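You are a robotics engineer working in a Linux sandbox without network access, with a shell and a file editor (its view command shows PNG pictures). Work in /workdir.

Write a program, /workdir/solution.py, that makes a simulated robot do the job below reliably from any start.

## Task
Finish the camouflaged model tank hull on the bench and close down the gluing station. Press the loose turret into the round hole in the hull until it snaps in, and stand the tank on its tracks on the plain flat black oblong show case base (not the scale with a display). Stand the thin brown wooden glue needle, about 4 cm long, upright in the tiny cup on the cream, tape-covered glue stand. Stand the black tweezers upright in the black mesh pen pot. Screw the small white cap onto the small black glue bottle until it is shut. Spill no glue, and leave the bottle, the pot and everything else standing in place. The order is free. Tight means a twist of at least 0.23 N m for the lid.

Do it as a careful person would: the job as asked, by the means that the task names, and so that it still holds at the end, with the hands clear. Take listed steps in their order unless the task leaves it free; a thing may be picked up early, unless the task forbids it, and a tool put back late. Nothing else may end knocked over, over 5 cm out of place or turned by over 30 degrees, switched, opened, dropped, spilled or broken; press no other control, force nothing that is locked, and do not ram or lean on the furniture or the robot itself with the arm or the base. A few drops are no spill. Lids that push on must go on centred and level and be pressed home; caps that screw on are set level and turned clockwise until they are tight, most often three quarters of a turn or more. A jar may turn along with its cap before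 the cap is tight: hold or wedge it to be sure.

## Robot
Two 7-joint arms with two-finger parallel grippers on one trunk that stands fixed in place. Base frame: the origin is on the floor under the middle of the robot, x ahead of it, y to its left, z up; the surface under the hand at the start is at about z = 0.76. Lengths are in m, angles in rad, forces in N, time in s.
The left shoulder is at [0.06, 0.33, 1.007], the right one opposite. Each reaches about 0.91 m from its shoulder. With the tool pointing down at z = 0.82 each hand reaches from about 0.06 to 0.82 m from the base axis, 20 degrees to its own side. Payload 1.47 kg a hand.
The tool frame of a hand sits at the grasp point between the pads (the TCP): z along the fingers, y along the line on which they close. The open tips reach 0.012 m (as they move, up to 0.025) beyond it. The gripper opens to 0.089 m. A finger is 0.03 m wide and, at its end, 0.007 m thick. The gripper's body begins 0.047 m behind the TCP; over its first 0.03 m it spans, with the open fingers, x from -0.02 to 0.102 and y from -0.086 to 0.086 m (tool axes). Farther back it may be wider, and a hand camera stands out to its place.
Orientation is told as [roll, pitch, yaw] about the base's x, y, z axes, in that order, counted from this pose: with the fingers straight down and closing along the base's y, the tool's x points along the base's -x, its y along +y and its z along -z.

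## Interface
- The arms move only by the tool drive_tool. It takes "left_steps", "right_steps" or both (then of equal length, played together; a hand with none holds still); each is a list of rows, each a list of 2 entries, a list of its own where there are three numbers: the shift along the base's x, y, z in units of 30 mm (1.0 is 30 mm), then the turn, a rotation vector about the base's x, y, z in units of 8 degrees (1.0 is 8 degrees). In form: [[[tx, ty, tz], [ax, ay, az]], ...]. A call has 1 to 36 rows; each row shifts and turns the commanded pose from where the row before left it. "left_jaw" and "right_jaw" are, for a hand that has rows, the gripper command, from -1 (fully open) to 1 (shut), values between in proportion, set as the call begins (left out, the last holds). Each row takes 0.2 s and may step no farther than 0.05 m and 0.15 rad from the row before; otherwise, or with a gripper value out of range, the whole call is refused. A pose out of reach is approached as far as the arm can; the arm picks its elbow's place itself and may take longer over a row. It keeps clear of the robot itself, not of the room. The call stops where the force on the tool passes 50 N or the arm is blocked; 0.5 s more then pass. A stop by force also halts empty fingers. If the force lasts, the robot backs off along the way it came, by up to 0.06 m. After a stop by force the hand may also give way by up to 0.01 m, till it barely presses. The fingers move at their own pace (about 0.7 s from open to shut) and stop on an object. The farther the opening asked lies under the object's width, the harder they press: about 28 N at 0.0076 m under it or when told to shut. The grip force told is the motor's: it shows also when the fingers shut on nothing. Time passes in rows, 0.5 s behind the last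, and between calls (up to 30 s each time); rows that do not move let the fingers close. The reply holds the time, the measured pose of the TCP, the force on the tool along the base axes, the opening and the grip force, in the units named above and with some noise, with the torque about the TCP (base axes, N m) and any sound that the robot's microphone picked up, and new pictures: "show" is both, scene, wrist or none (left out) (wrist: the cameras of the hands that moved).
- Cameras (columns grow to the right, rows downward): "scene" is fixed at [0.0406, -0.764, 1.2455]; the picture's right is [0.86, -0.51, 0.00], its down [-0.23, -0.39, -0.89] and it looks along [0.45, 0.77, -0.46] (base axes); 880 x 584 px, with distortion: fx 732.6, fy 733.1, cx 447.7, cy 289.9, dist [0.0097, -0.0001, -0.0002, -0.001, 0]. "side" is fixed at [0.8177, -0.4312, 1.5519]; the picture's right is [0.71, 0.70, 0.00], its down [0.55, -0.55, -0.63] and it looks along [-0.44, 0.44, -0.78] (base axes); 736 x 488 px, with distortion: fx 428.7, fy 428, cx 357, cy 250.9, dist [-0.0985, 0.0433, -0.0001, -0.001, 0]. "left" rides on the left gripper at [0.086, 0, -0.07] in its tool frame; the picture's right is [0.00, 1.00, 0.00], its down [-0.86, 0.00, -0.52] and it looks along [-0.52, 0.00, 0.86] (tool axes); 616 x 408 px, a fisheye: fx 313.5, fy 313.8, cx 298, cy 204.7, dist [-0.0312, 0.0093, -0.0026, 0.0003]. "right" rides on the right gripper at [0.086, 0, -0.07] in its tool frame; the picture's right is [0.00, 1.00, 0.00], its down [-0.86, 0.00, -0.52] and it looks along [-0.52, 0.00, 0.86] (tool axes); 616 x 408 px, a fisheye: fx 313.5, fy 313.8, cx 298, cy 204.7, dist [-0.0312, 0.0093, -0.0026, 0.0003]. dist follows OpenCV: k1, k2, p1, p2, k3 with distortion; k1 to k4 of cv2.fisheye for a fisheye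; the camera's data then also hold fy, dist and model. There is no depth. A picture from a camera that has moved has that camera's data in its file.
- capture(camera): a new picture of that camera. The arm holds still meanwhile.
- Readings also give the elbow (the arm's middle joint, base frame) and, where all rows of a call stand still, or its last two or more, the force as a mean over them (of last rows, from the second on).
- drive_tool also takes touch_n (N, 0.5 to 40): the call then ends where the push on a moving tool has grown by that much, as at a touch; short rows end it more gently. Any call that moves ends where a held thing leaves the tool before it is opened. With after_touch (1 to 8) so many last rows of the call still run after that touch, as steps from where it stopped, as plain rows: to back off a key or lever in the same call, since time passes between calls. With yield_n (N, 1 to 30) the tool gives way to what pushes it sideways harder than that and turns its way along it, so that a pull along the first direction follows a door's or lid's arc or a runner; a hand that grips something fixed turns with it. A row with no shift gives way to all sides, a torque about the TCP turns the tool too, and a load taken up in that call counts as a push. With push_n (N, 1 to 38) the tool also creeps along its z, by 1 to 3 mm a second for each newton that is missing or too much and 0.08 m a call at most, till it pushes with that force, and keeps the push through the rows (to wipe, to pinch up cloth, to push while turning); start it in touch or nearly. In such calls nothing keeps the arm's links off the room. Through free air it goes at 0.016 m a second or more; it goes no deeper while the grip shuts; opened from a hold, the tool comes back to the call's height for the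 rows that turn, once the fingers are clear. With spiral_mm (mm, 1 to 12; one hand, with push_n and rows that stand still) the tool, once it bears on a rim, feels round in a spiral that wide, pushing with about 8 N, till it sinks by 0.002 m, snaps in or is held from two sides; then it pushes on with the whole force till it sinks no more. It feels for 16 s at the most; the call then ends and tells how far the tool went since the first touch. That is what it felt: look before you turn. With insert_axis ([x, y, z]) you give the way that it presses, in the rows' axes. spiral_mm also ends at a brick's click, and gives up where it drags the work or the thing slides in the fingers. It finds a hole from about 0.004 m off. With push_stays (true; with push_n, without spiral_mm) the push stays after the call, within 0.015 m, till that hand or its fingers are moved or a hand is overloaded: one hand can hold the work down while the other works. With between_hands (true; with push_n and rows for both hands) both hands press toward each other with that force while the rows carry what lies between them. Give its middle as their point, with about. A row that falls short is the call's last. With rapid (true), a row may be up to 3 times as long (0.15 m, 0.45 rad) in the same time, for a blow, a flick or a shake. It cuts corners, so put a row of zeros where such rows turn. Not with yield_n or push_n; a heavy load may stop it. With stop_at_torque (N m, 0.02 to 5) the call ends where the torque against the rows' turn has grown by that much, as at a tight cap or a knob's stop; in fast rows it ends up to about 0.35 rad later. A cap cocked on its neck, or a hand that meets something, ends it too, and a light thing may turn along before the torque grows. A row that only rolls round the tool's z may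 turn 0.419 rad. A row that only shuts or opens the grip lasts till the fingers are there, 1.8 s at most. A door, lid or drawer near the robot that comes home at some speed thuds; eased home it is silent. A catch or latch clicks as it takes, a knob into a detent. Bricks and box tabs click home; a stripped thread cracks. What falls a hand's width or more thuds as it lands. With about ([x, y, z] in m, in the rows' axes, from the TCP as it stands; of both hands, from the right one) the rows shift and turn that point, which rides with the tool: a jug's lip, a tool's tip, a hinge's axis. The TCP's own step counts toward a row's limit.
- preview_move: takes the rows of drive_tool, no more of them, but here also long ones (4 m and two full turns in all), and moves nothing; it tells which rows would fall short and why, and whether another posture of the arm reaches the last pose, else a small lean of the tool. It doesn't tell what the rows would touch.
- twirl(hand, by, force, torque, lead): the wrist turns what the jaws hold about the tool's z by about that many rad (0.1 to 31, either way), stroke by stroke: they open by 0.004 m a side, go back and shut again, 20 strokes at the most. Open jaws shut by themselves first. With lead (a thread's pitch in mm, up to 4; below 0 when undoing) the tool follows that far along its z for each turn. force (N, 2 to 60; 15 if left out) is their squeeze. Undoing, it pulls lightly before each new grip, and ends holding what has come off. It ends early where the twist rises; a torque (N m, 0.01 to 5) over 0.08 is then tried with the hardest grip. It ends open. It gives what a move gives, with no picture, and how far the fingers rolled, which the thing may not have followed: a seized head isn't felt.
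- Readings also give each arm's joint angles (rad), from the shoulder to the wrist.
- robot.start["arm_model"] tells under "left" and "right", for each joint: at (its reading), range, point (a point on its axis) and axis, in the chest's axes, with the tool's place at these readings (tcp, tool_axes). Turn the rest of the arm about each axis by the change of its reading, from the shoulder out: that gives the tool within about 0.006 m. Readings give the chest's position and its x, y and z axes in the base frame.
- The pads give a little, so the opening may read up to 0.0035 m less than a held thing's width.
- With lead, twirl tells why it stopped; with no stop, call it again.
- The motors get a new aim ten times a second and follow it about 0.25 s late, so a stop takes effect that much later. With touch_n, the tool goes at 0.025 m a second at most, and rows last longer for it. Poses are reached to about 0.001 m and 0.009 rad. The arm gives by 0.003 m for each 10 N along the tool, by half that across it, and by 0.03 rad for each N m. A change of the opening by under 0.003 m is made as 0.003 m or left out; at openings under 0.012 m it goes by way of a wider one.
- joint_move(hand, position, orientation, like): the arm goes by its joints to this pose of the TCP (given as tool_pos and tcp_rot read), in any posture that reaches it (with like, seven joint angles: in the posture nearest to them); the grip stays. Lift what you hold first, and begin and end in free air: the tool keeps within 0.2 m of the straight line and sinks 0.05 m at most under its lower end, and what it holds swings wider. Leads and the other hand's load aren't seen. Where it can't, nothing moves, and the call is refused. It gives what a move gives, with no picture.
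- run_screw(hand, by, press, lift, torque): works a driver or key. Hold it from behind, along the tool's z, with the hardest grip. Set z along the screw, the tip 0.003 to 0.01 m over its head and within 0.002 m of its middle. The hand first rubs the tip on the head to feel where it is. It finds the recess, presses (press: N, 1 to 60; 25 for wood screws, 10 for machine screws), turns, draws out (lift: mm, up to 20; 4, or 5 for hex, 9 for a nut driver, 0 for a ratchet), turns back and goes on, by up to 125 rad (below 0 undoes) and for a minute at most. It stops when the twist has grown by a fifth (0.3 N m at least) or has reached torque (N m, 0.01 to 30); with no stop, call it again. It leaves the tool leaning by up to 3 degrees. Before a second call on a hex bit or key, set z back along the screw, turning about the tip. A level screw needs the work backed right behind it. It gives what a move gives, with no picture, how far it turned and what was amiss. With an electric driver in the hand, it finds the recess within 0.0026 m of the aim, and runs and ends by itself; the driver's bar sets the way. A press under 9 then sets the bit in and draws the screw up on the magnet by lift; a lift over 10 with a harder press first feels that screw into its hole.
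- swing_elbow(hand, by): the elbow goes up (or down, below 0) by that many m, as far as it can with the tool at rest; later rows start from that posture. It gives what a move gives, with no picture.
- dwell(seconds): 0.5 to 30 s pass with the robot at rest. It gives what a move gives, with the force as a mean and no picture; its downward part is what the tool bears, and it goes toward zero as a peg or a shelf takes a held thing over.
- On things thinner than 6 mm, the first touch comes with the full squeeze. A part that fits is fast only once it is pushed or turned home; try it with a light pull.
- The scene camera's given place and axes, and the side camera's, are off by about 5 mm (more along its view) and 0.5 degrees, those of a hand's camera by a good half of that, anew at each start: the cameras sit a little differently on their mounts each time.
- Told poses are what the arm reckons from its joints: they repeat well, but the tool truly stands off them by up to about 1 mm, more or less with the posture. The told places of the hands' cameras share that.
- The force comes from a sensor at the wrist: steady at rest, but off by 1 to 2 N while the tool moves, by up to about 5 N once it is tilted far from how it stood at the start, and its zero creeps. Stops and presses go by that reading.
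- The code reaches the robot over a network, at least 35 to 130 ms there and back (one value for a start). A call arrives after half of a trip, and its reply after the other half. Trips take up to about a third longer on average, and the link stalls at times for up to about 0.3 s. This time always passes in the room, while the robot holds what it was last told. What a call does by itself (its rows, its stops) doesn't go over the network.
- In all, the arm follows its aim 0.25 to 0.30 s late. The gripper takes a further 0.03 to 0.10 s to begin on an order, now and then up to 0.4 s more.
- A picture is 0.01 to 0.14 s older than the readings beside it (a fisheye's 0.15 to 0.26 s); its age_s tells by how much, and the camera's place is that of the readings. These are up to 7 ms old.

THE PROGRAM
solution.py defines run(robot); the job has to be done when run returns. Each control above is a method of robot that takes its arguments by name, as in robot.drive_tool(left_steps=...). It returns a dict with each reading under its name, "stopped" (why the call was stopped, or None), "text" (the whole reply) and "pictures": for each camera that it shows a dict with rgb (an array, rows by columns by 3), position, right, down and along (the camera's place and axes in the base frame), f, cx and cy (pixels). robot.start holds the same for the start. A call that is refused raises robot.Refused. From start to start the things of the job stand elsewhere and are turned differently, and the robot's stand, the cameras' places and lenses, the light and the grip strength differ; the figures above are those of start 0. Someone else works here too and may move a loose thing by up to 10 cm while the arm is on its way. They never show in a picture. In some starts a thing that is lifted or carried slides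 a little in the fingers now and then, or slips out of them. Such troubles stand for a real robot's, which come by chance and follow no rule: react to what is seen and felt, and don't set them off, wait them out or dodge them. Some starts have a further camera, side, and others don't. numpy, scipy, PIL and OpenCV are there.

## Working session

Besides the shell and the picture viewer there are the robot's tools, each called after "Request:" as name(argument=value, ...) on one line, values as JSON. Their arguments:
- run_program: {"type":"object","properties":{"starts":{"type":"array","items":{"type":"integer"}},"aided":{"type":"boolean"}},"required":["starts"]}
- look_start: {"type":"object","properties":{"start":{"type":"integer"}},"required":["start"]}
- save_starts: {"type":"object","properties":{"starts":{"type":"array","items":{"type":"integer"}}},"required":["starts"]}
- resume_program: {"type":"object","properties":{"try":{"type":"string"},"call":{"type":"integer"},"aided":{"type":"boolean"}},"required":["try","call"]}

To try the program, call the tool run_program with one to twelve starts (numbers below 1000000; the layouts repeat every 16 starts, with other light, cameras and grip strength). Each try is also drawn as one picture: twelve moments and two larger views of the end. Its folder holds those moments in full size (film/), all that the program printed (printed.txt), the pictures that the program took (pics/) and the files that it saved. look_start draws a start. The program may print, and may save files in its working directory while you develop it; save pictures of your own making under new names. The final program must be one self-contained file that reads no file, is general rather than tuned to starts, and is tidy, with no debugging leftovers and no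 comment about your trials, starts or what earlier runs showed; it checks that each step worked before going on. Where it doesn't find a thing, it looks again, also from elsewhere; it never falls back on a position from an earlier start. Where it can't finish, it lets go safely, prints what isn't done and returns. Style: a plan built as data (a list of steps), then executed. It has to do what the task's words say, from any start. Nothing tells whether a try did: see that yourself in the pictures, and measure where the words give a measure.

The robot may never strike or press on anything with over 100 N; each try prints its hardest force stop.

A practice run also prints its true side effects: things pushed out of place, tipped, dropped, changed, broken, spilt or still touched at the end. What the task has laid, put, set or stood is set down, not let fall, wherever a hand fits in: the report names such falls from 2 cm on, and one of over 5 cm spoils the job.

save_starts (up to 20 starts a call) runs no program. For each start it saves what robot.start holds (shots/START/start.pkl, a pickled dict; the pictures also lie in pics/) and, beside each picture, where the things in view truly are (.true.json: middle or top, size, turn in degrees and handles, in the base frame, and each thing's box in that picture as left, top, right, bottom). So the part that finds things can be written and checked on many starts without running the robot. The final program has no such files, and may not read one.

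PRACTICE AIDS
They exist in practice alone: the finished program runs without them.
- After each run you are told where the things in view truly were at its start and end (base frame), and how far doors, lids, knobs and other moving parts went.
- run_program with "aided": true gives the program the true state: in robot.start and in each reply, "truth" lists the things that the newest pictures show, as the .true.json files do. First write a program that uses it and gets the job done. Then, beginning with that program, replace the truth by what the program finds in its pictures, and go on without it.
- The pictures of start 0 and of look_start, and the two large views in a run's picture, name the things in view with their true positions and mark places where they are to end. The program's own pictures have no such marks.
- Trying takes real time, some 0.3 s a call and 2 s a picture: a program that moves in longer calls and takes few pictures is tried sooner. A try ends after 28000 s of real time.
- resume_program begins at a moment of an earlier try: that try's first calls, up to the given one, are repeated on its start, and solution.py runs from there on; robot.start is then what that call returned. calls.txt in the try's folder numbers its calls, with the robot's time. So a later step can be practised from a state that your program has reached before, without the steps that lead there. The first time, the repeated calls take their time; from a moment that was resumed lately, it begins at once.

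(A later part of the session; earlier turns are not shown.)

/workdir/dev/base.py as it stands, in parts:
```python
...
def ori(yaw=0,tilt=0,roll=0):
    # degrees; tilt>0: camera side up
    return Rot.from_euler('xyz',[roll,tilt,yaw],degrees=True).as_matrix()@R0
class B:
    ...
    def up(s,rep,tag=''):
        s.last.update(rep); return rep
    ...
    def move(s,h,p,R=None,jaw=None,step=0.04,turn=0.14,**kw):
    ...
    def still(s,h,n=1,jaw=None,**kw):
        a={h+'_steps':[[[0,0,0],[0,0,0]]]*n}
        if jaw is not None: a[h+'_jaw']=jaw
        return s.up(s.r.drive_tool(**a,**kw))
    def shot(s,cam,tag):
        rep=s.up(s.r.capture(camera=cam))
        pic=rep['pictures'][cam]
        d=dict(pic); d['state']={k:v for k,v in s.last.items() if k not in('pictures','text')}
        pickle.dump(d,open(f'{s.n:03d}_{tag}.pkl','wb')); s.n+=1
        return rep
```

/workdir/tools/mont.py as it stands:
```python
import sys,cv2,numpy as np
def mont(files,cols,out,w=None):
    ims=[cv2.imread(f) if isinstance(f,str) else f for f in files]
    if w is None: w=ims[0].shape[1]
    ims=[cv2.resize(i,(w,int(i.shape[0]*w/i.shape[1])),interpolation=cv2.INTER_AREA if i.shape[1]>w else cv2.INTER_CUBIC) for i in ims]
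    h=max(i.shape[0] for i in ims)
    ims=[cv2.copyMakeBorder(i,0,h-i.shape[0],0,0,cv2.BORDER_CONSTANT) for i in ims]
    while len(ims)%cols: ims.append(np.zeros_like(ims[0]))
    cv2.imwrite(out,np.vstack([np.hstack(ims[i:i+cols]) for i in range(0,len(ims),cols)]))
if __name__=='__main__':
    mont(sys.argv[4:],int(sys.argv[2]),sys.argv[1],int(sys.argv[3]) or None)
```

View /workdir/view/a.png

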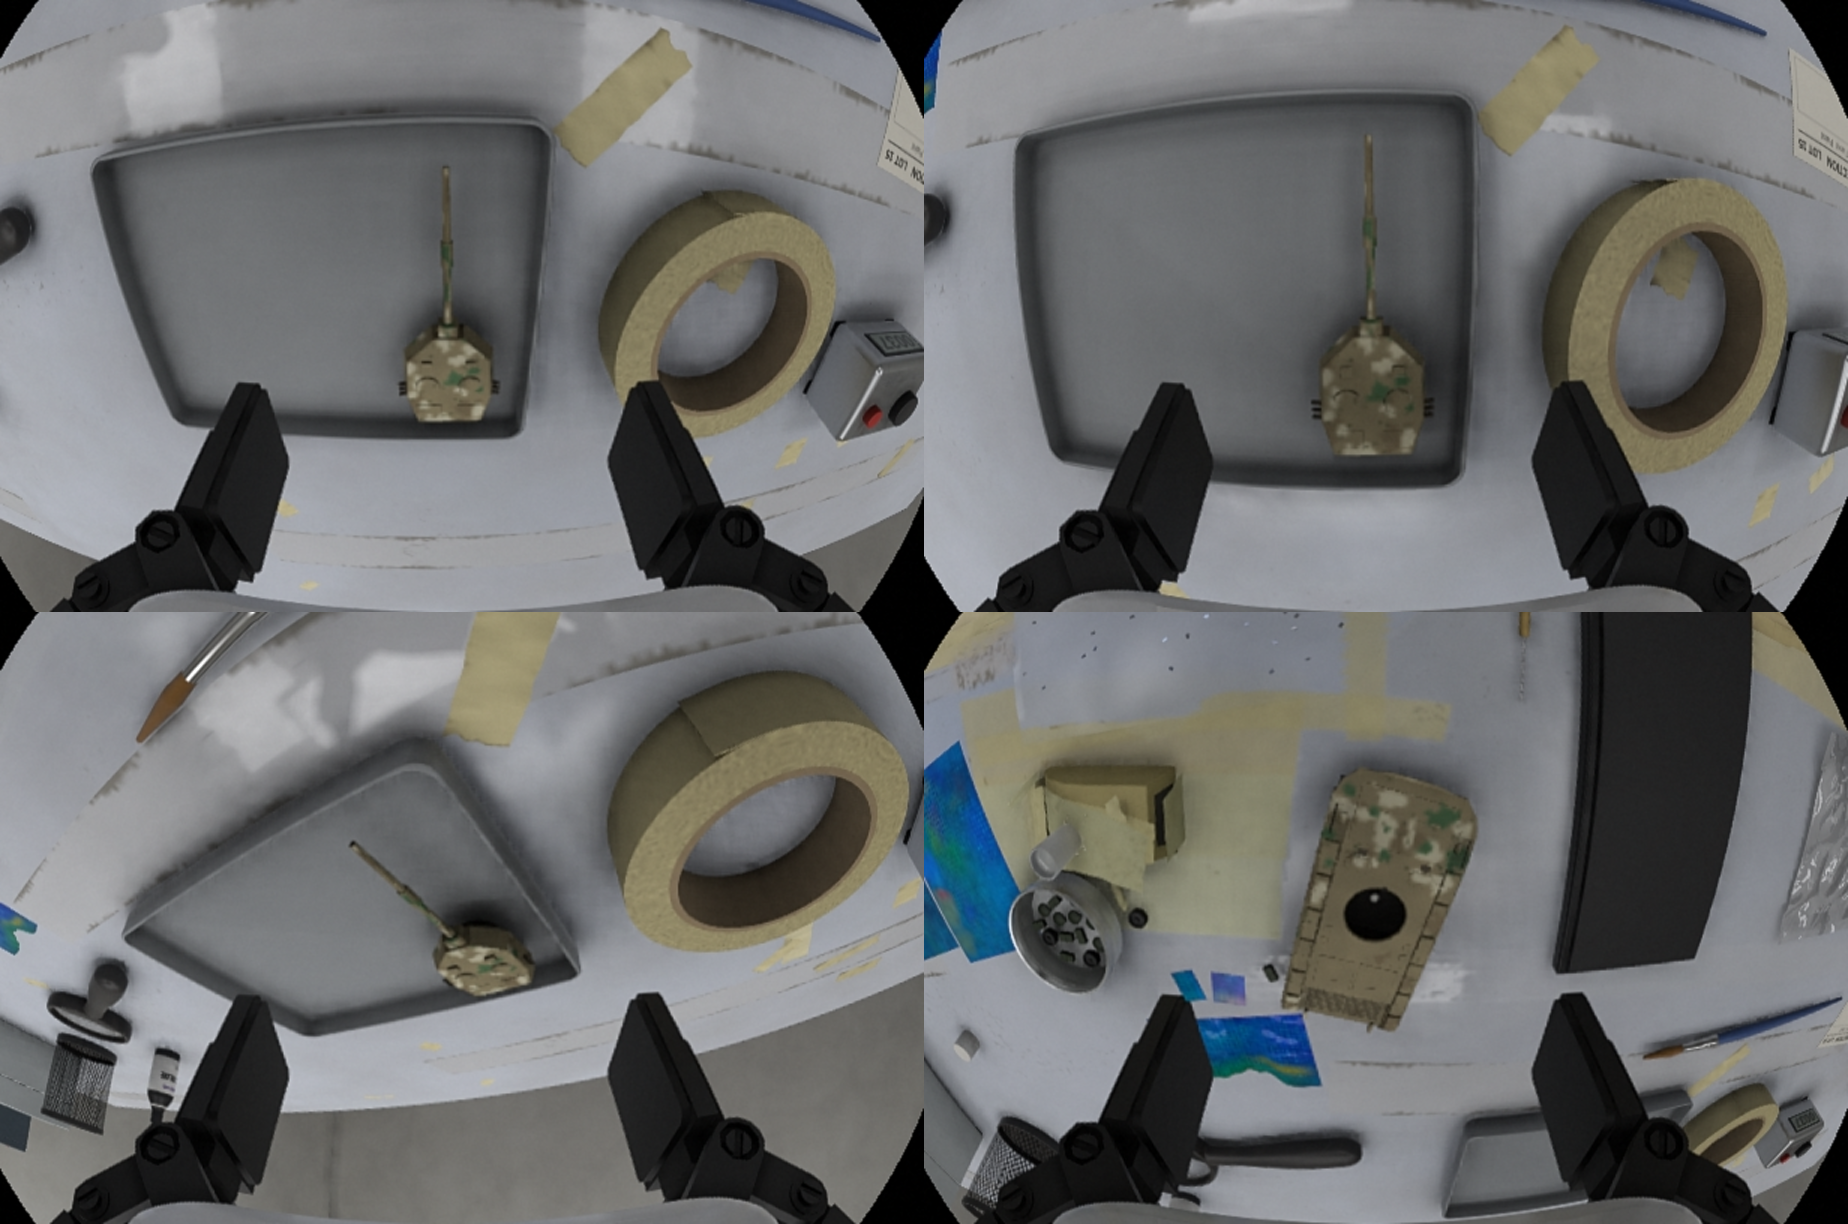

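View /workdir/view/b.png

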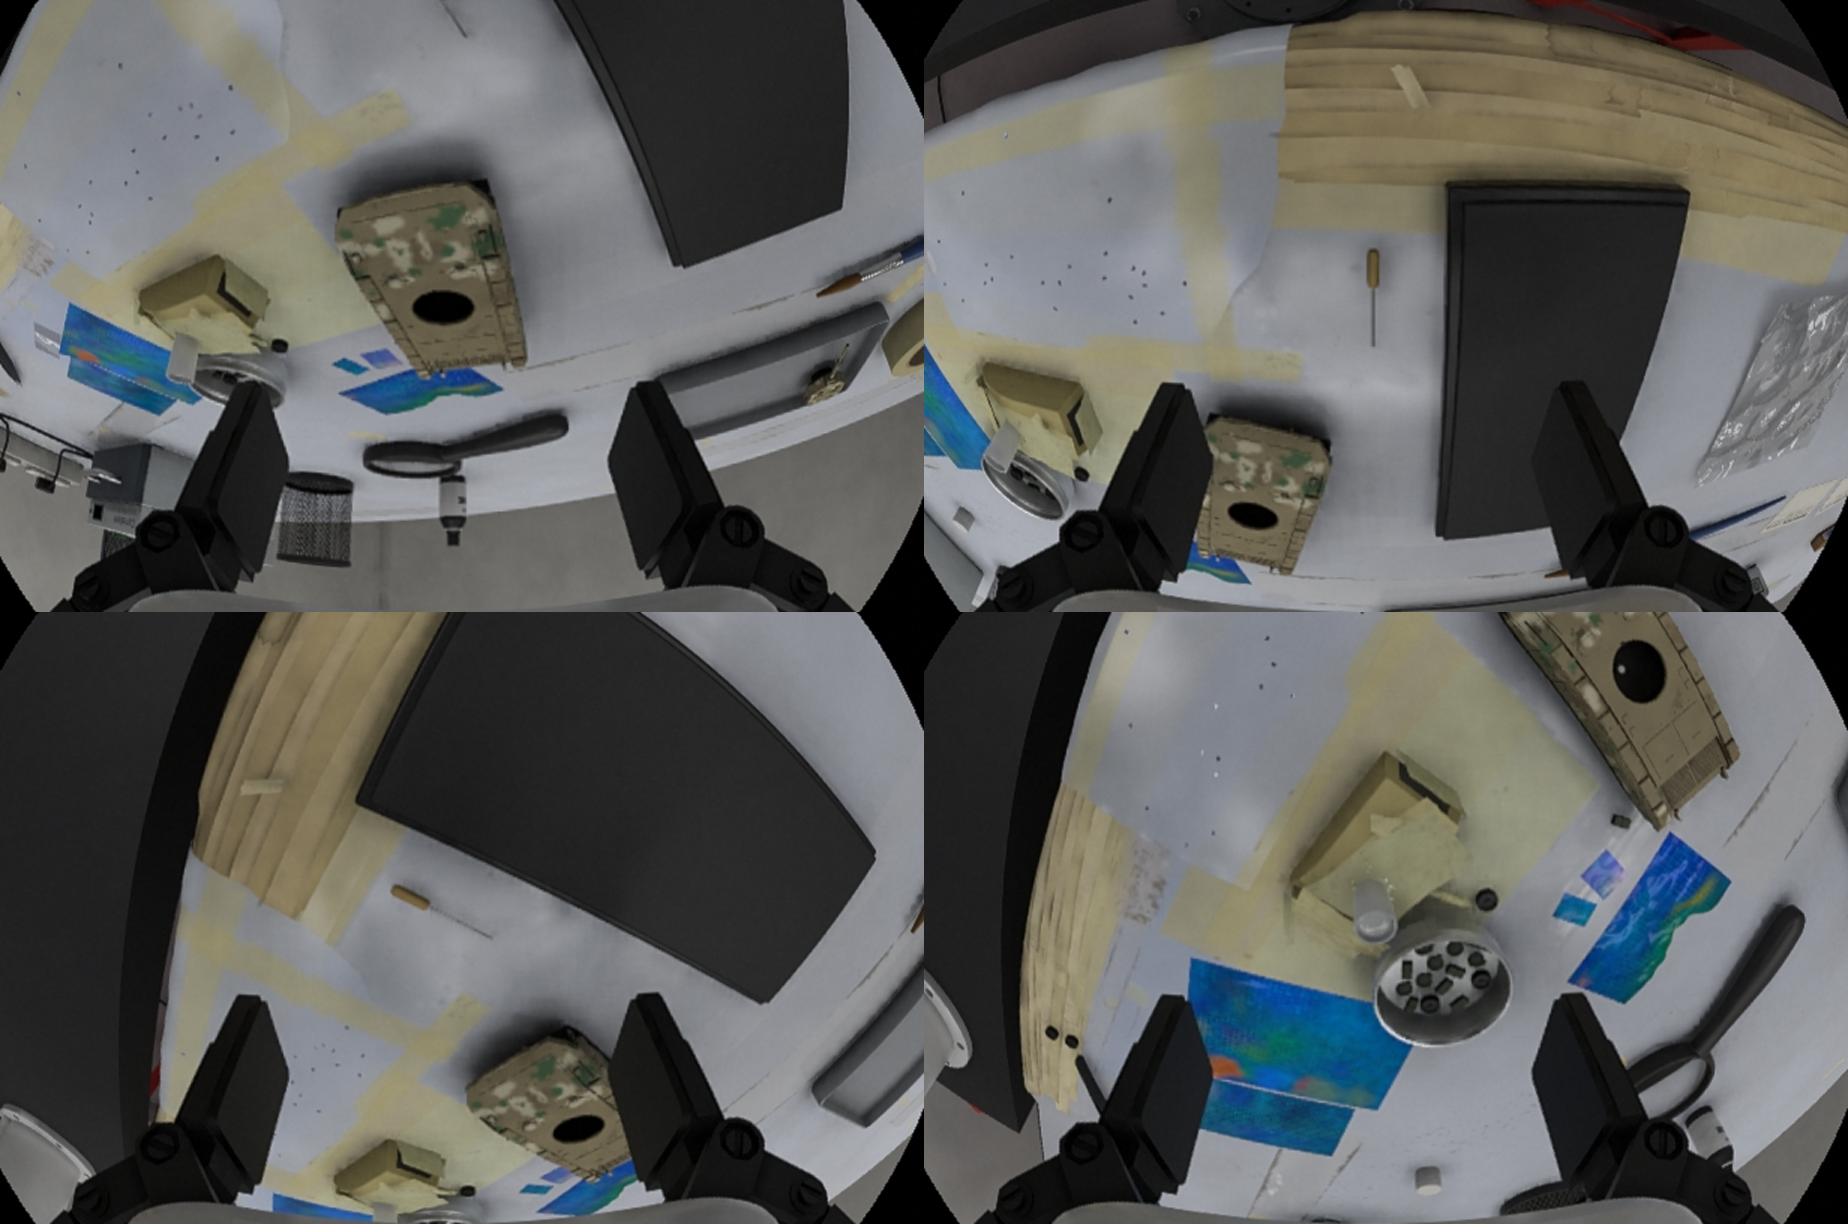

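View /workdir/view/c.png

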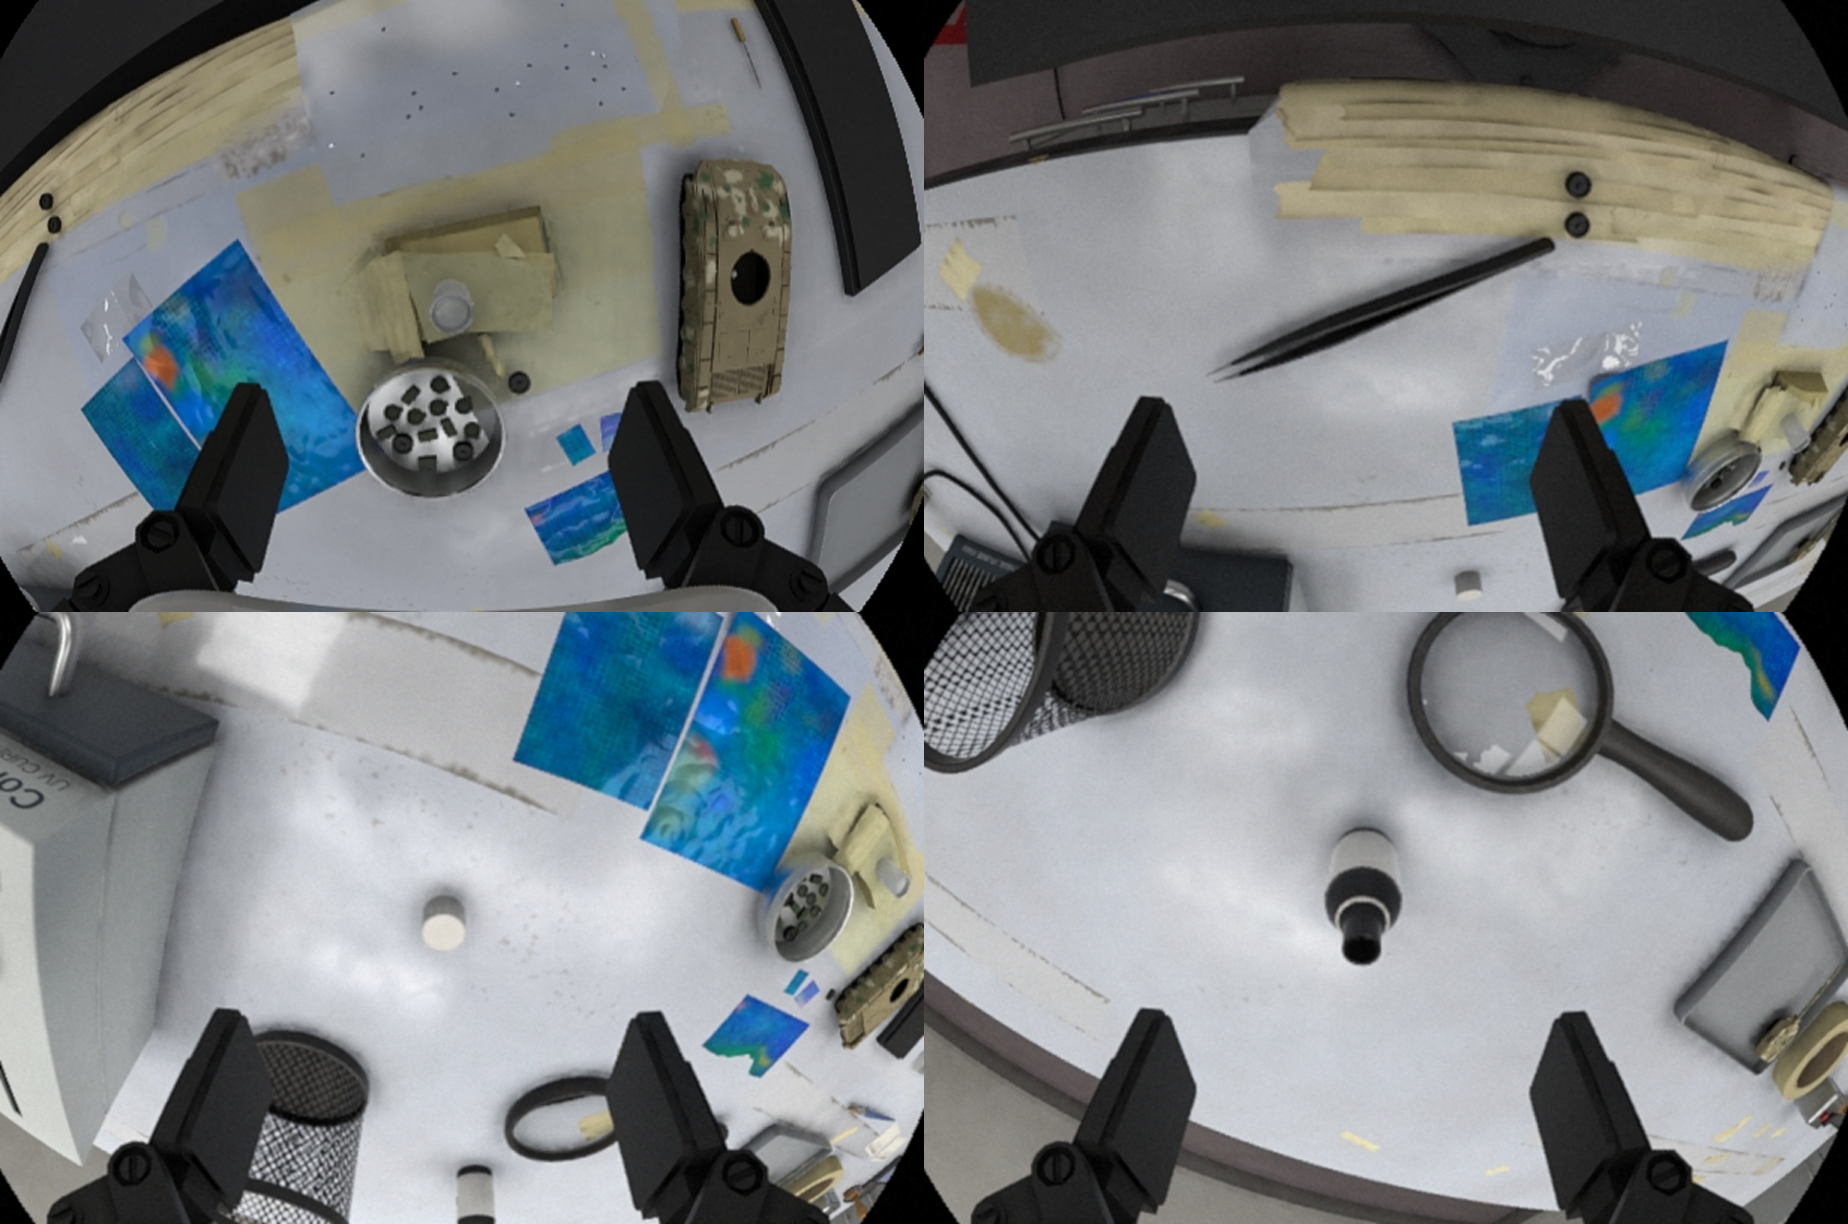

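```bash
cd /workdir; P=runs/002_start0/pics; python3 tools/mont.py view/a.png 3 616 $P/{050,053,056,059,062,065}_right.png;python3 tools/mont.py view/b.png 2 880 $P/{045,054,060,066}_scene.png
```

```text
(no output)
```

View /workdir/view/a.png

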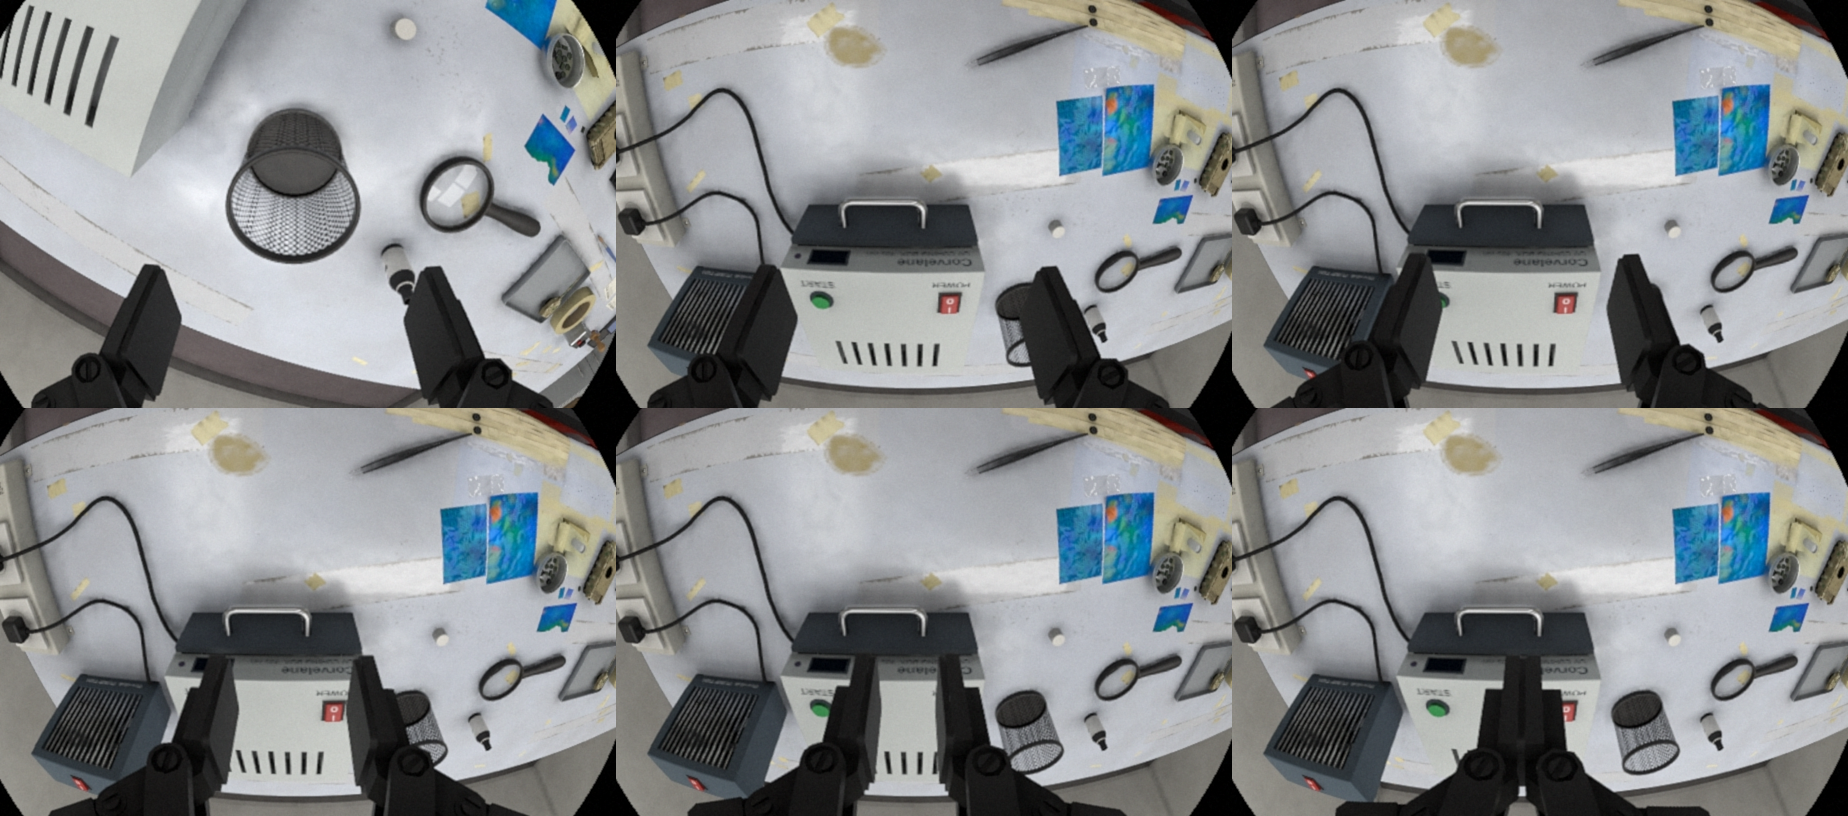

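View /workdir/view/b.png

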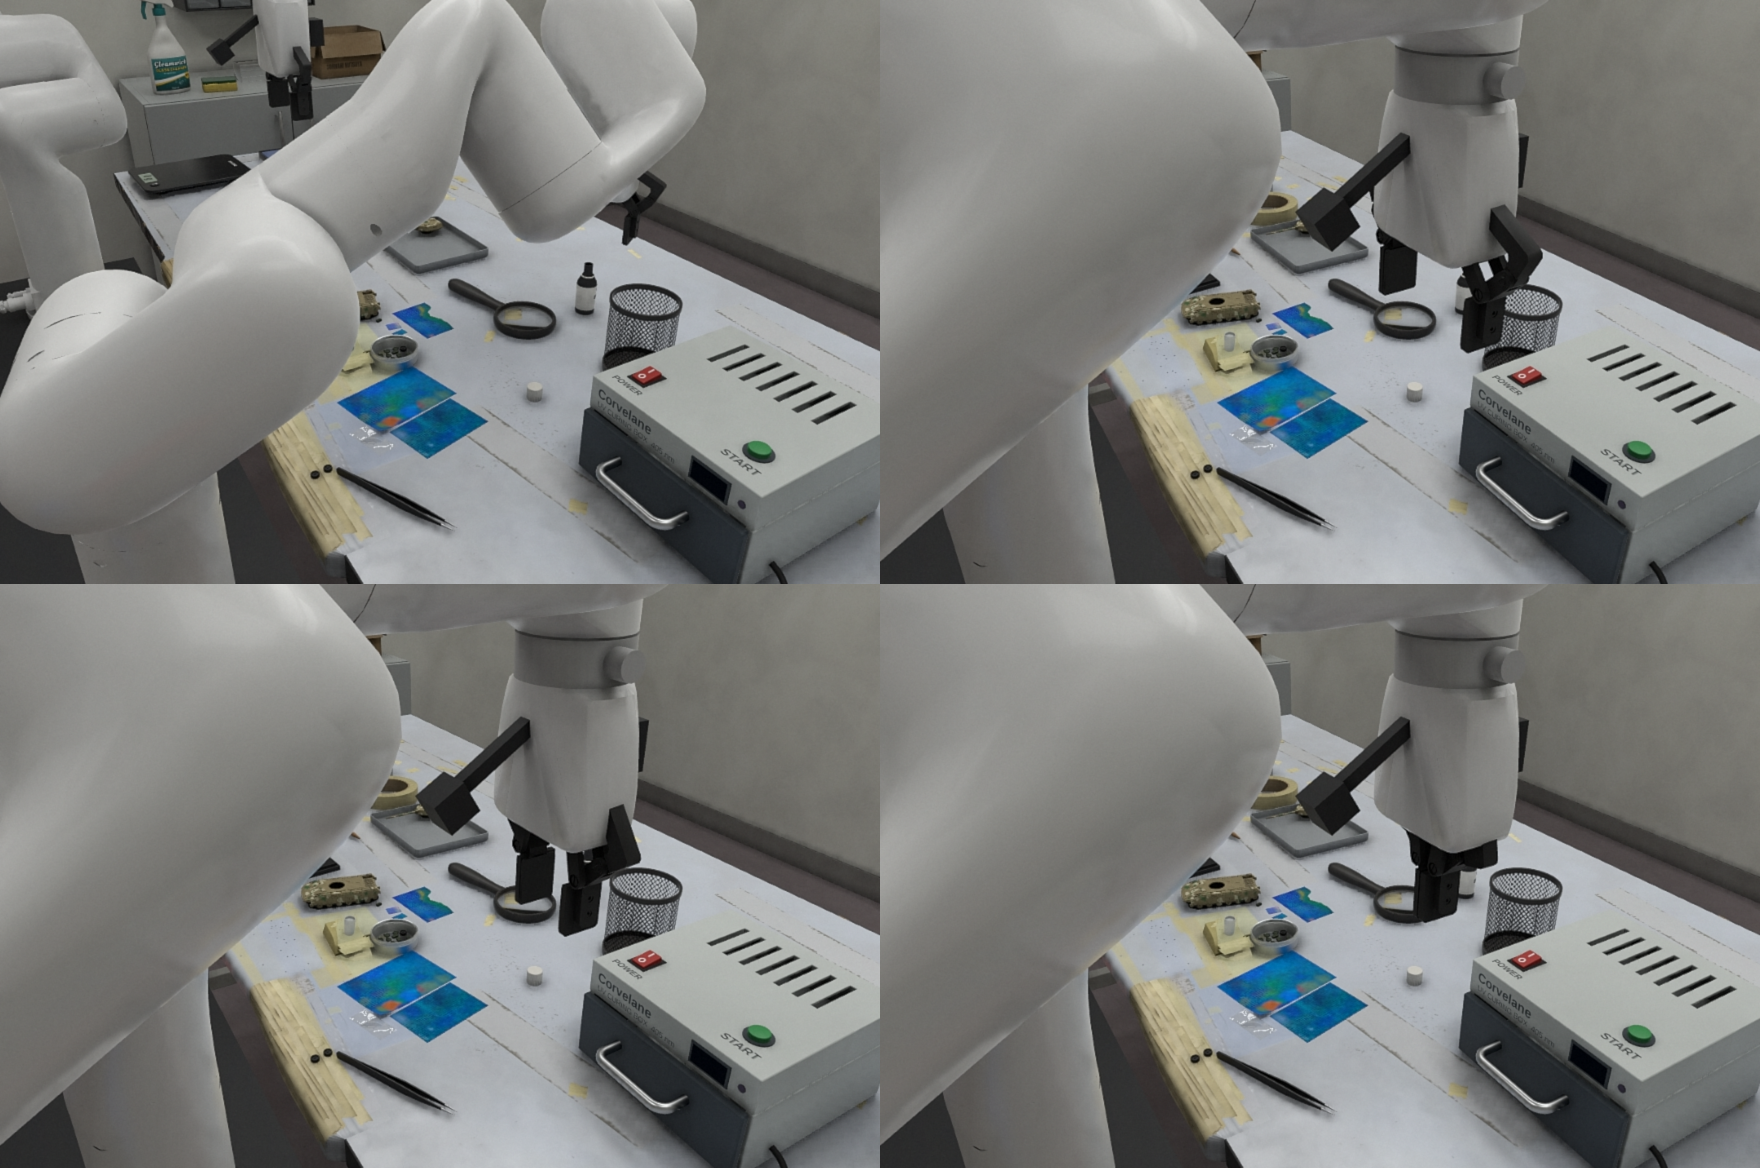

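```bash
cd /workdir; cat > dev/e2.py <<'E'
def run(robot):
    b=B(robot)
    def look(h,tag,pt,dist,yaw=0,tilt=0,roll=0):
        R=ori(yaw,tilt,roll)
        along=R@np.array([-0.516,0,0.857]); cam=np.array(pt)-dist*along
        p=cam-R@np.array([0.086,0,-0.07])
        b.move(h,p,R); b.still(h,2); return b.shot(h,tag)
    b.move('right',[0.3,-0.45,1.05],ori())
    P=[0.33,-0.04,0.76]
    views=[(0.30,0,0,0),(0.22,0,25,0),(0.2,-45,0,0),(0.25,-90,10,0),(0.2,-135,0,0),(0.28,-170,0,0),(0.2,-120,25,15),(0.22,-60,-10,-15),(0.19,-20,10,15)]
    for d,y,t,r in views: look('left','calL',P,d,y,t,r)
    b.move('left',[0.4,0.0,1.0],ori())
    b.move('left',[0.35,0.45,1.05],ori())
    for d,y,t,r in views: look('right','calR',P,d,y,t,r)
    b.move('right',[0.4,-0.1,1.0],ori())
    # touch tests with right
    b.move('right',[0.32,-0.42,0.85],ori())
    for j,t in ((1,0),(0.75,0),(0.5,0),(0,0),(-0.5,0),(-1,0),(0.8,20),(0.8,45),(0.8,-20)):
        b.move('right',[0.32,-0.42,0.80],ori(0,t),jaw=j); b.still('right',3)
        rep=b.up(robot.drive_tool(right_steps=[[[0,0,-0.002/0.03],[0,0,0]]]*18,touch_n=2.5))
        print('touch',j,t,rep['stopped'],rep['right_tool_pos'],rep['right_tcp_rot'],rep['right_finger_gap'],rep['right_wrist_force'])
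        if j==1: print(rep['text'])
        rep=b.still('right',3); print('   then',rep['right_tool_pos'],rep['right_mean force'])
        b.move('right',[0.32,-0.42,0.80])
    b.move('right',[0.35,-0.3,1.0],ori(),jaw=-1)
E
cat dev/base.py dev/e2.py > solution.py
```

```text
(no output)
```

Request:
run_program(starts=[0], aided=true)

```text
start 0: the program ran to its end; ended at 137 s after 105 calls; force stops 0; side effects: none; picture: runs/003_start0/film.png
truly, at the start (base frame, m): model tank hull middle [0.368, 0.074, 0.771], turned -106.0 degrees; case top [0.316, 0.19, 0.772], turned -86.0 degrees; glue needle middle [0.273, 0.125, 0.762], turned -90.0 degrees; glue cup top [0.331, -0.041, 0.779], turned -90.0 degrees; black tweezers middle [0.264, -0.289, 0.764], turned -65.0 degrees; pen pot top [0.62, -0.237, 0.764], turned 113.0 degrees; lens glue bottle middle [0.664, -0.089, 0.796], turned 116.0 degrees; curing box power switch middle [0.495, -0.365, 0.866], turned to 8.0 degrees (shut 8.0, open -8.0); show case middle [0.316, 0.19, 0.766], turned -86.0 degrees; lid middle [0.48, -0.22, 0.768], turned -90.0 degrees; used foil sheet middle [0.36, -0.212, 0.76], its own corners [[0.309, -0.193, 0.76], [0.323, -0.251, 0.76], [0.41, -0.231, 0.76], [0.397, -0.172, 0.76]], 100% lying open; holographic foil sheet middle [0.345, -0.141, 0.76], its own corners [[0.282, -0.115, 0.76], [0.299, -0.192, 0.765], [0.408, -0.168, 0.76], [0.391, -0.09, 0.76]], 100% lying open; clear backing film middle [0.288, -0.196, 0.76], its own corners [[0.271, -0.174, 0.76], [0.284, -0.223, 0.76], [0.305, -0.217, 0.76], [0.292, -0.169, 0.76]], 100% lying open; dusting brush middle [0.462, 0.345, 0.765], turned -86.0 degrees; curing box start button middle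 [0.495, -0.49, 0.867], slid to -0.0 (shut 0.0, open 0.004); grey turret tray middle [0.585, 0.215, 0.768], turned -90.0 degrees
truly, at the end (base frame, m): model tank hull middle [0.368, 0.074, 0.771], turned -106.0 degrees; case top [0.316, 0.19, 0.772], turned -86.0 degrees; glue needle middle [0.273, 0.125, 0.762], turned -90.0 degrees; glue cup top [0.331, -0.041, 0.779], turned -90.0 degrees; black tweezers middle [0.264, -0.289, 0.764], turned -65.0 degrees; pen pot top [0.62, -0.237, 0.764], turned 113.0 degrees; lens glue bottle middle [0.664, -0.089, 0.796], turned 116.0 degrees; curing box power switch middle [0.495, -0.365, 0.866], turned to 8.0 degrees (shut 8.0, open -8.0); black tweezers leaf middle [0.264, -0.28, 0.764], turned to -0.0 degrees (shut 0.0, open 2.0); used foil sheet middle [0.36, -0.212, 0.76], its own corners [[0.309, -0.193, 0.76], [0.323, -0.251, 0.76], [0.41, -0.231, 0.76], [0.397, -0.172, 0.76]], 100% lying open; clear backing film middle [0.288, -0.196, 0.76], its own corners [[0.271, -0.174, 0.76], [0.284, -0.223, 0.76], [0.305, -0.217, 0.76], [0.292, -0.169, 0.76]], 100% lying open; curing box start button middle [0.495, -0.49, 0.867], slid to -0.0 (shut 0.0, open 0.004); lid middle [0.48, -0.22, 0.768], turned -90.0 degrees; model road wheel middle [0.23, -0.216, 0.762], turned 22.0 degrees; model road wheel middle [0.216, -0.218, 0.762], turned 50.0 degrees; holographic foil sheet middle [0.345, -0.141, 0.76], its own corners [[0.282, -0.115, 0.76], [0.299, -0.192, 0.765], [0.408, -0.168, 0.76], [0.391, -0.09, 0.76]], 100% lying open
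truly, parts that move: curing box power switch turns from 8 (shut) to -8 (open) degrees: 8 at the start, 8 to 8 on the way, 8 at the end; curing box start button slides from 0 (shut) to 4 (open) mm: -0 at the start, -0 to -0 on the way, -0 at the end; curing box drawer slides from 0 (shut) to 150 (open) mm: 0 at the start, 0 to 0 on the way, 0 at the end; black tweezers leaf turns from 0 (shut) to 2 (open) degrees: -0 at the start, -0 to -0 on the way, -0 at the end
4 -0.1] [ 0.   -0.11  0.  ] q [0.688, -0.672, -1.192, 2.861, -0.929, 0.812, -2.813] t 105.5
move right [ 0.32 -0.42  0.8 ] err [-0.2  0.4  0. ] [-0.17 -0.11 -0.  ] q [0.686, -0.674, -1.192, 2.861, -0.927, 0.813, -2.815] t 106.9
touch -1 0 stopped in row 16 (right hand): the force on the tool changed by as much as was asked; the commanded pose now lies on the row's line, as far along as the tool got [0.3205, -0.4199, 0.7724] [-0.002, -0.002, 0.0] 0.0888 [0.0, -0.1, 0.5]
   then [0.3204, -0.4199, 0.7724] [0.38, -0.08, 0.55]
move right [ 0.32 -0.42  0.8 ] err [0.1 0.1 0.3] [ 0.23 -0.    0.12] q [0.684, -0.67, -1.192, 2.859, -0.92, 0.808, -2.824] t 114.1
move right [ 0.32 -0.42  0.8 ] err [-0.3 -0.3 -0.6] [-0.22  0.11 -0.09] q [1.173, -0.49, -1.471, 2.595, -0.637, 1.093, -2.896] t 115.3
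touch 0.8 20 stopped in row 7 (right hand): the force on the tool changed by as much as was asked; the commanded pose now lies on the row's line, as far along as the tool got [0.3194, -0.4201, 0.7886] [-0.004, 0.351, -0.003] 0.0096 [-0.1, 0.6, 1.1]
   then [0.3194, -0.4201, 0.7886] [-0.08, 0.65, 0.89]
move right [ 0.32 -0.42  0.8 ] err [ 0.4 -0.4  0.6] [-0.   -0.11 -0.  ] q [1.187, -0.552, -1.48, 2.587, -0.686, 1.129, -2.854] t 120.7
move right [ 0.32 -0.42  0.8 ] err [-0.7  0.8 -0.3] [0.16 0.21 0.12] q [1.826, -0.707, -1.976, 2.218, -0.602, 1.581, -2.806] t 122.1
touch 0.8 45 stopped in row 7 (right hand): the force on the tool changed by as much as was asked; the commanded pose now lies on the row's line, as far along as the tool got [0.3197, -0.42, 0.7907] [0.003, 0.784, 0.005] 0.0096 [0.5, 0.8, 1.8]
   then [0.3197, -0.4199, 0.7908] [0.62, 0.81, 1.75]
move right [ 0.32 -0.42  0.8 ] err [ 0.1 -0.2 -0.7] [-0.04  0.11  0.04] q [1.822, -0.714, -1.972, 2.215, -0.607, 1.583, -2.803] t 127.4
move right [ 0.32 -0.42  0.8 ] err [0.1 0.4 0.8] [0.11 0.   0.15] q [0.414, -0.944, -1.363, 3.054, -1.478, 0.637, -2.71] t 129.8
touch 0.8 -20 stopped in row 8 (right hand): the force on the tool changed by as much as was asked; the commanded pose now lies on the row's line, as far along as the tool got [0.3203, -0.4191, 0.7888] [0.002, -0.347, 0.0] 0.0096 [0.2, -0.5, -0.2]
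   then [0.3198, -0.4197, 0.7887] [0.12, -0.33, -0.32]
move right [ 0.32 -0.42  0.8 ] err [-0.1 -0.2  0.3] [ 0.   -0.11  0.  ] q [0.41, -0.932, -1.365, 3.054, -1.477, 0.627, -2.712] t 135.3
move right [ 0.35 -0.3   1.  ] err [-0.4  0.   0.3] [ 0.11 -0.23 -0.4 ] q [0.927, -0.834, -0.618, 2.491, -0.45, 1.398, -2.573] t 137.2
```

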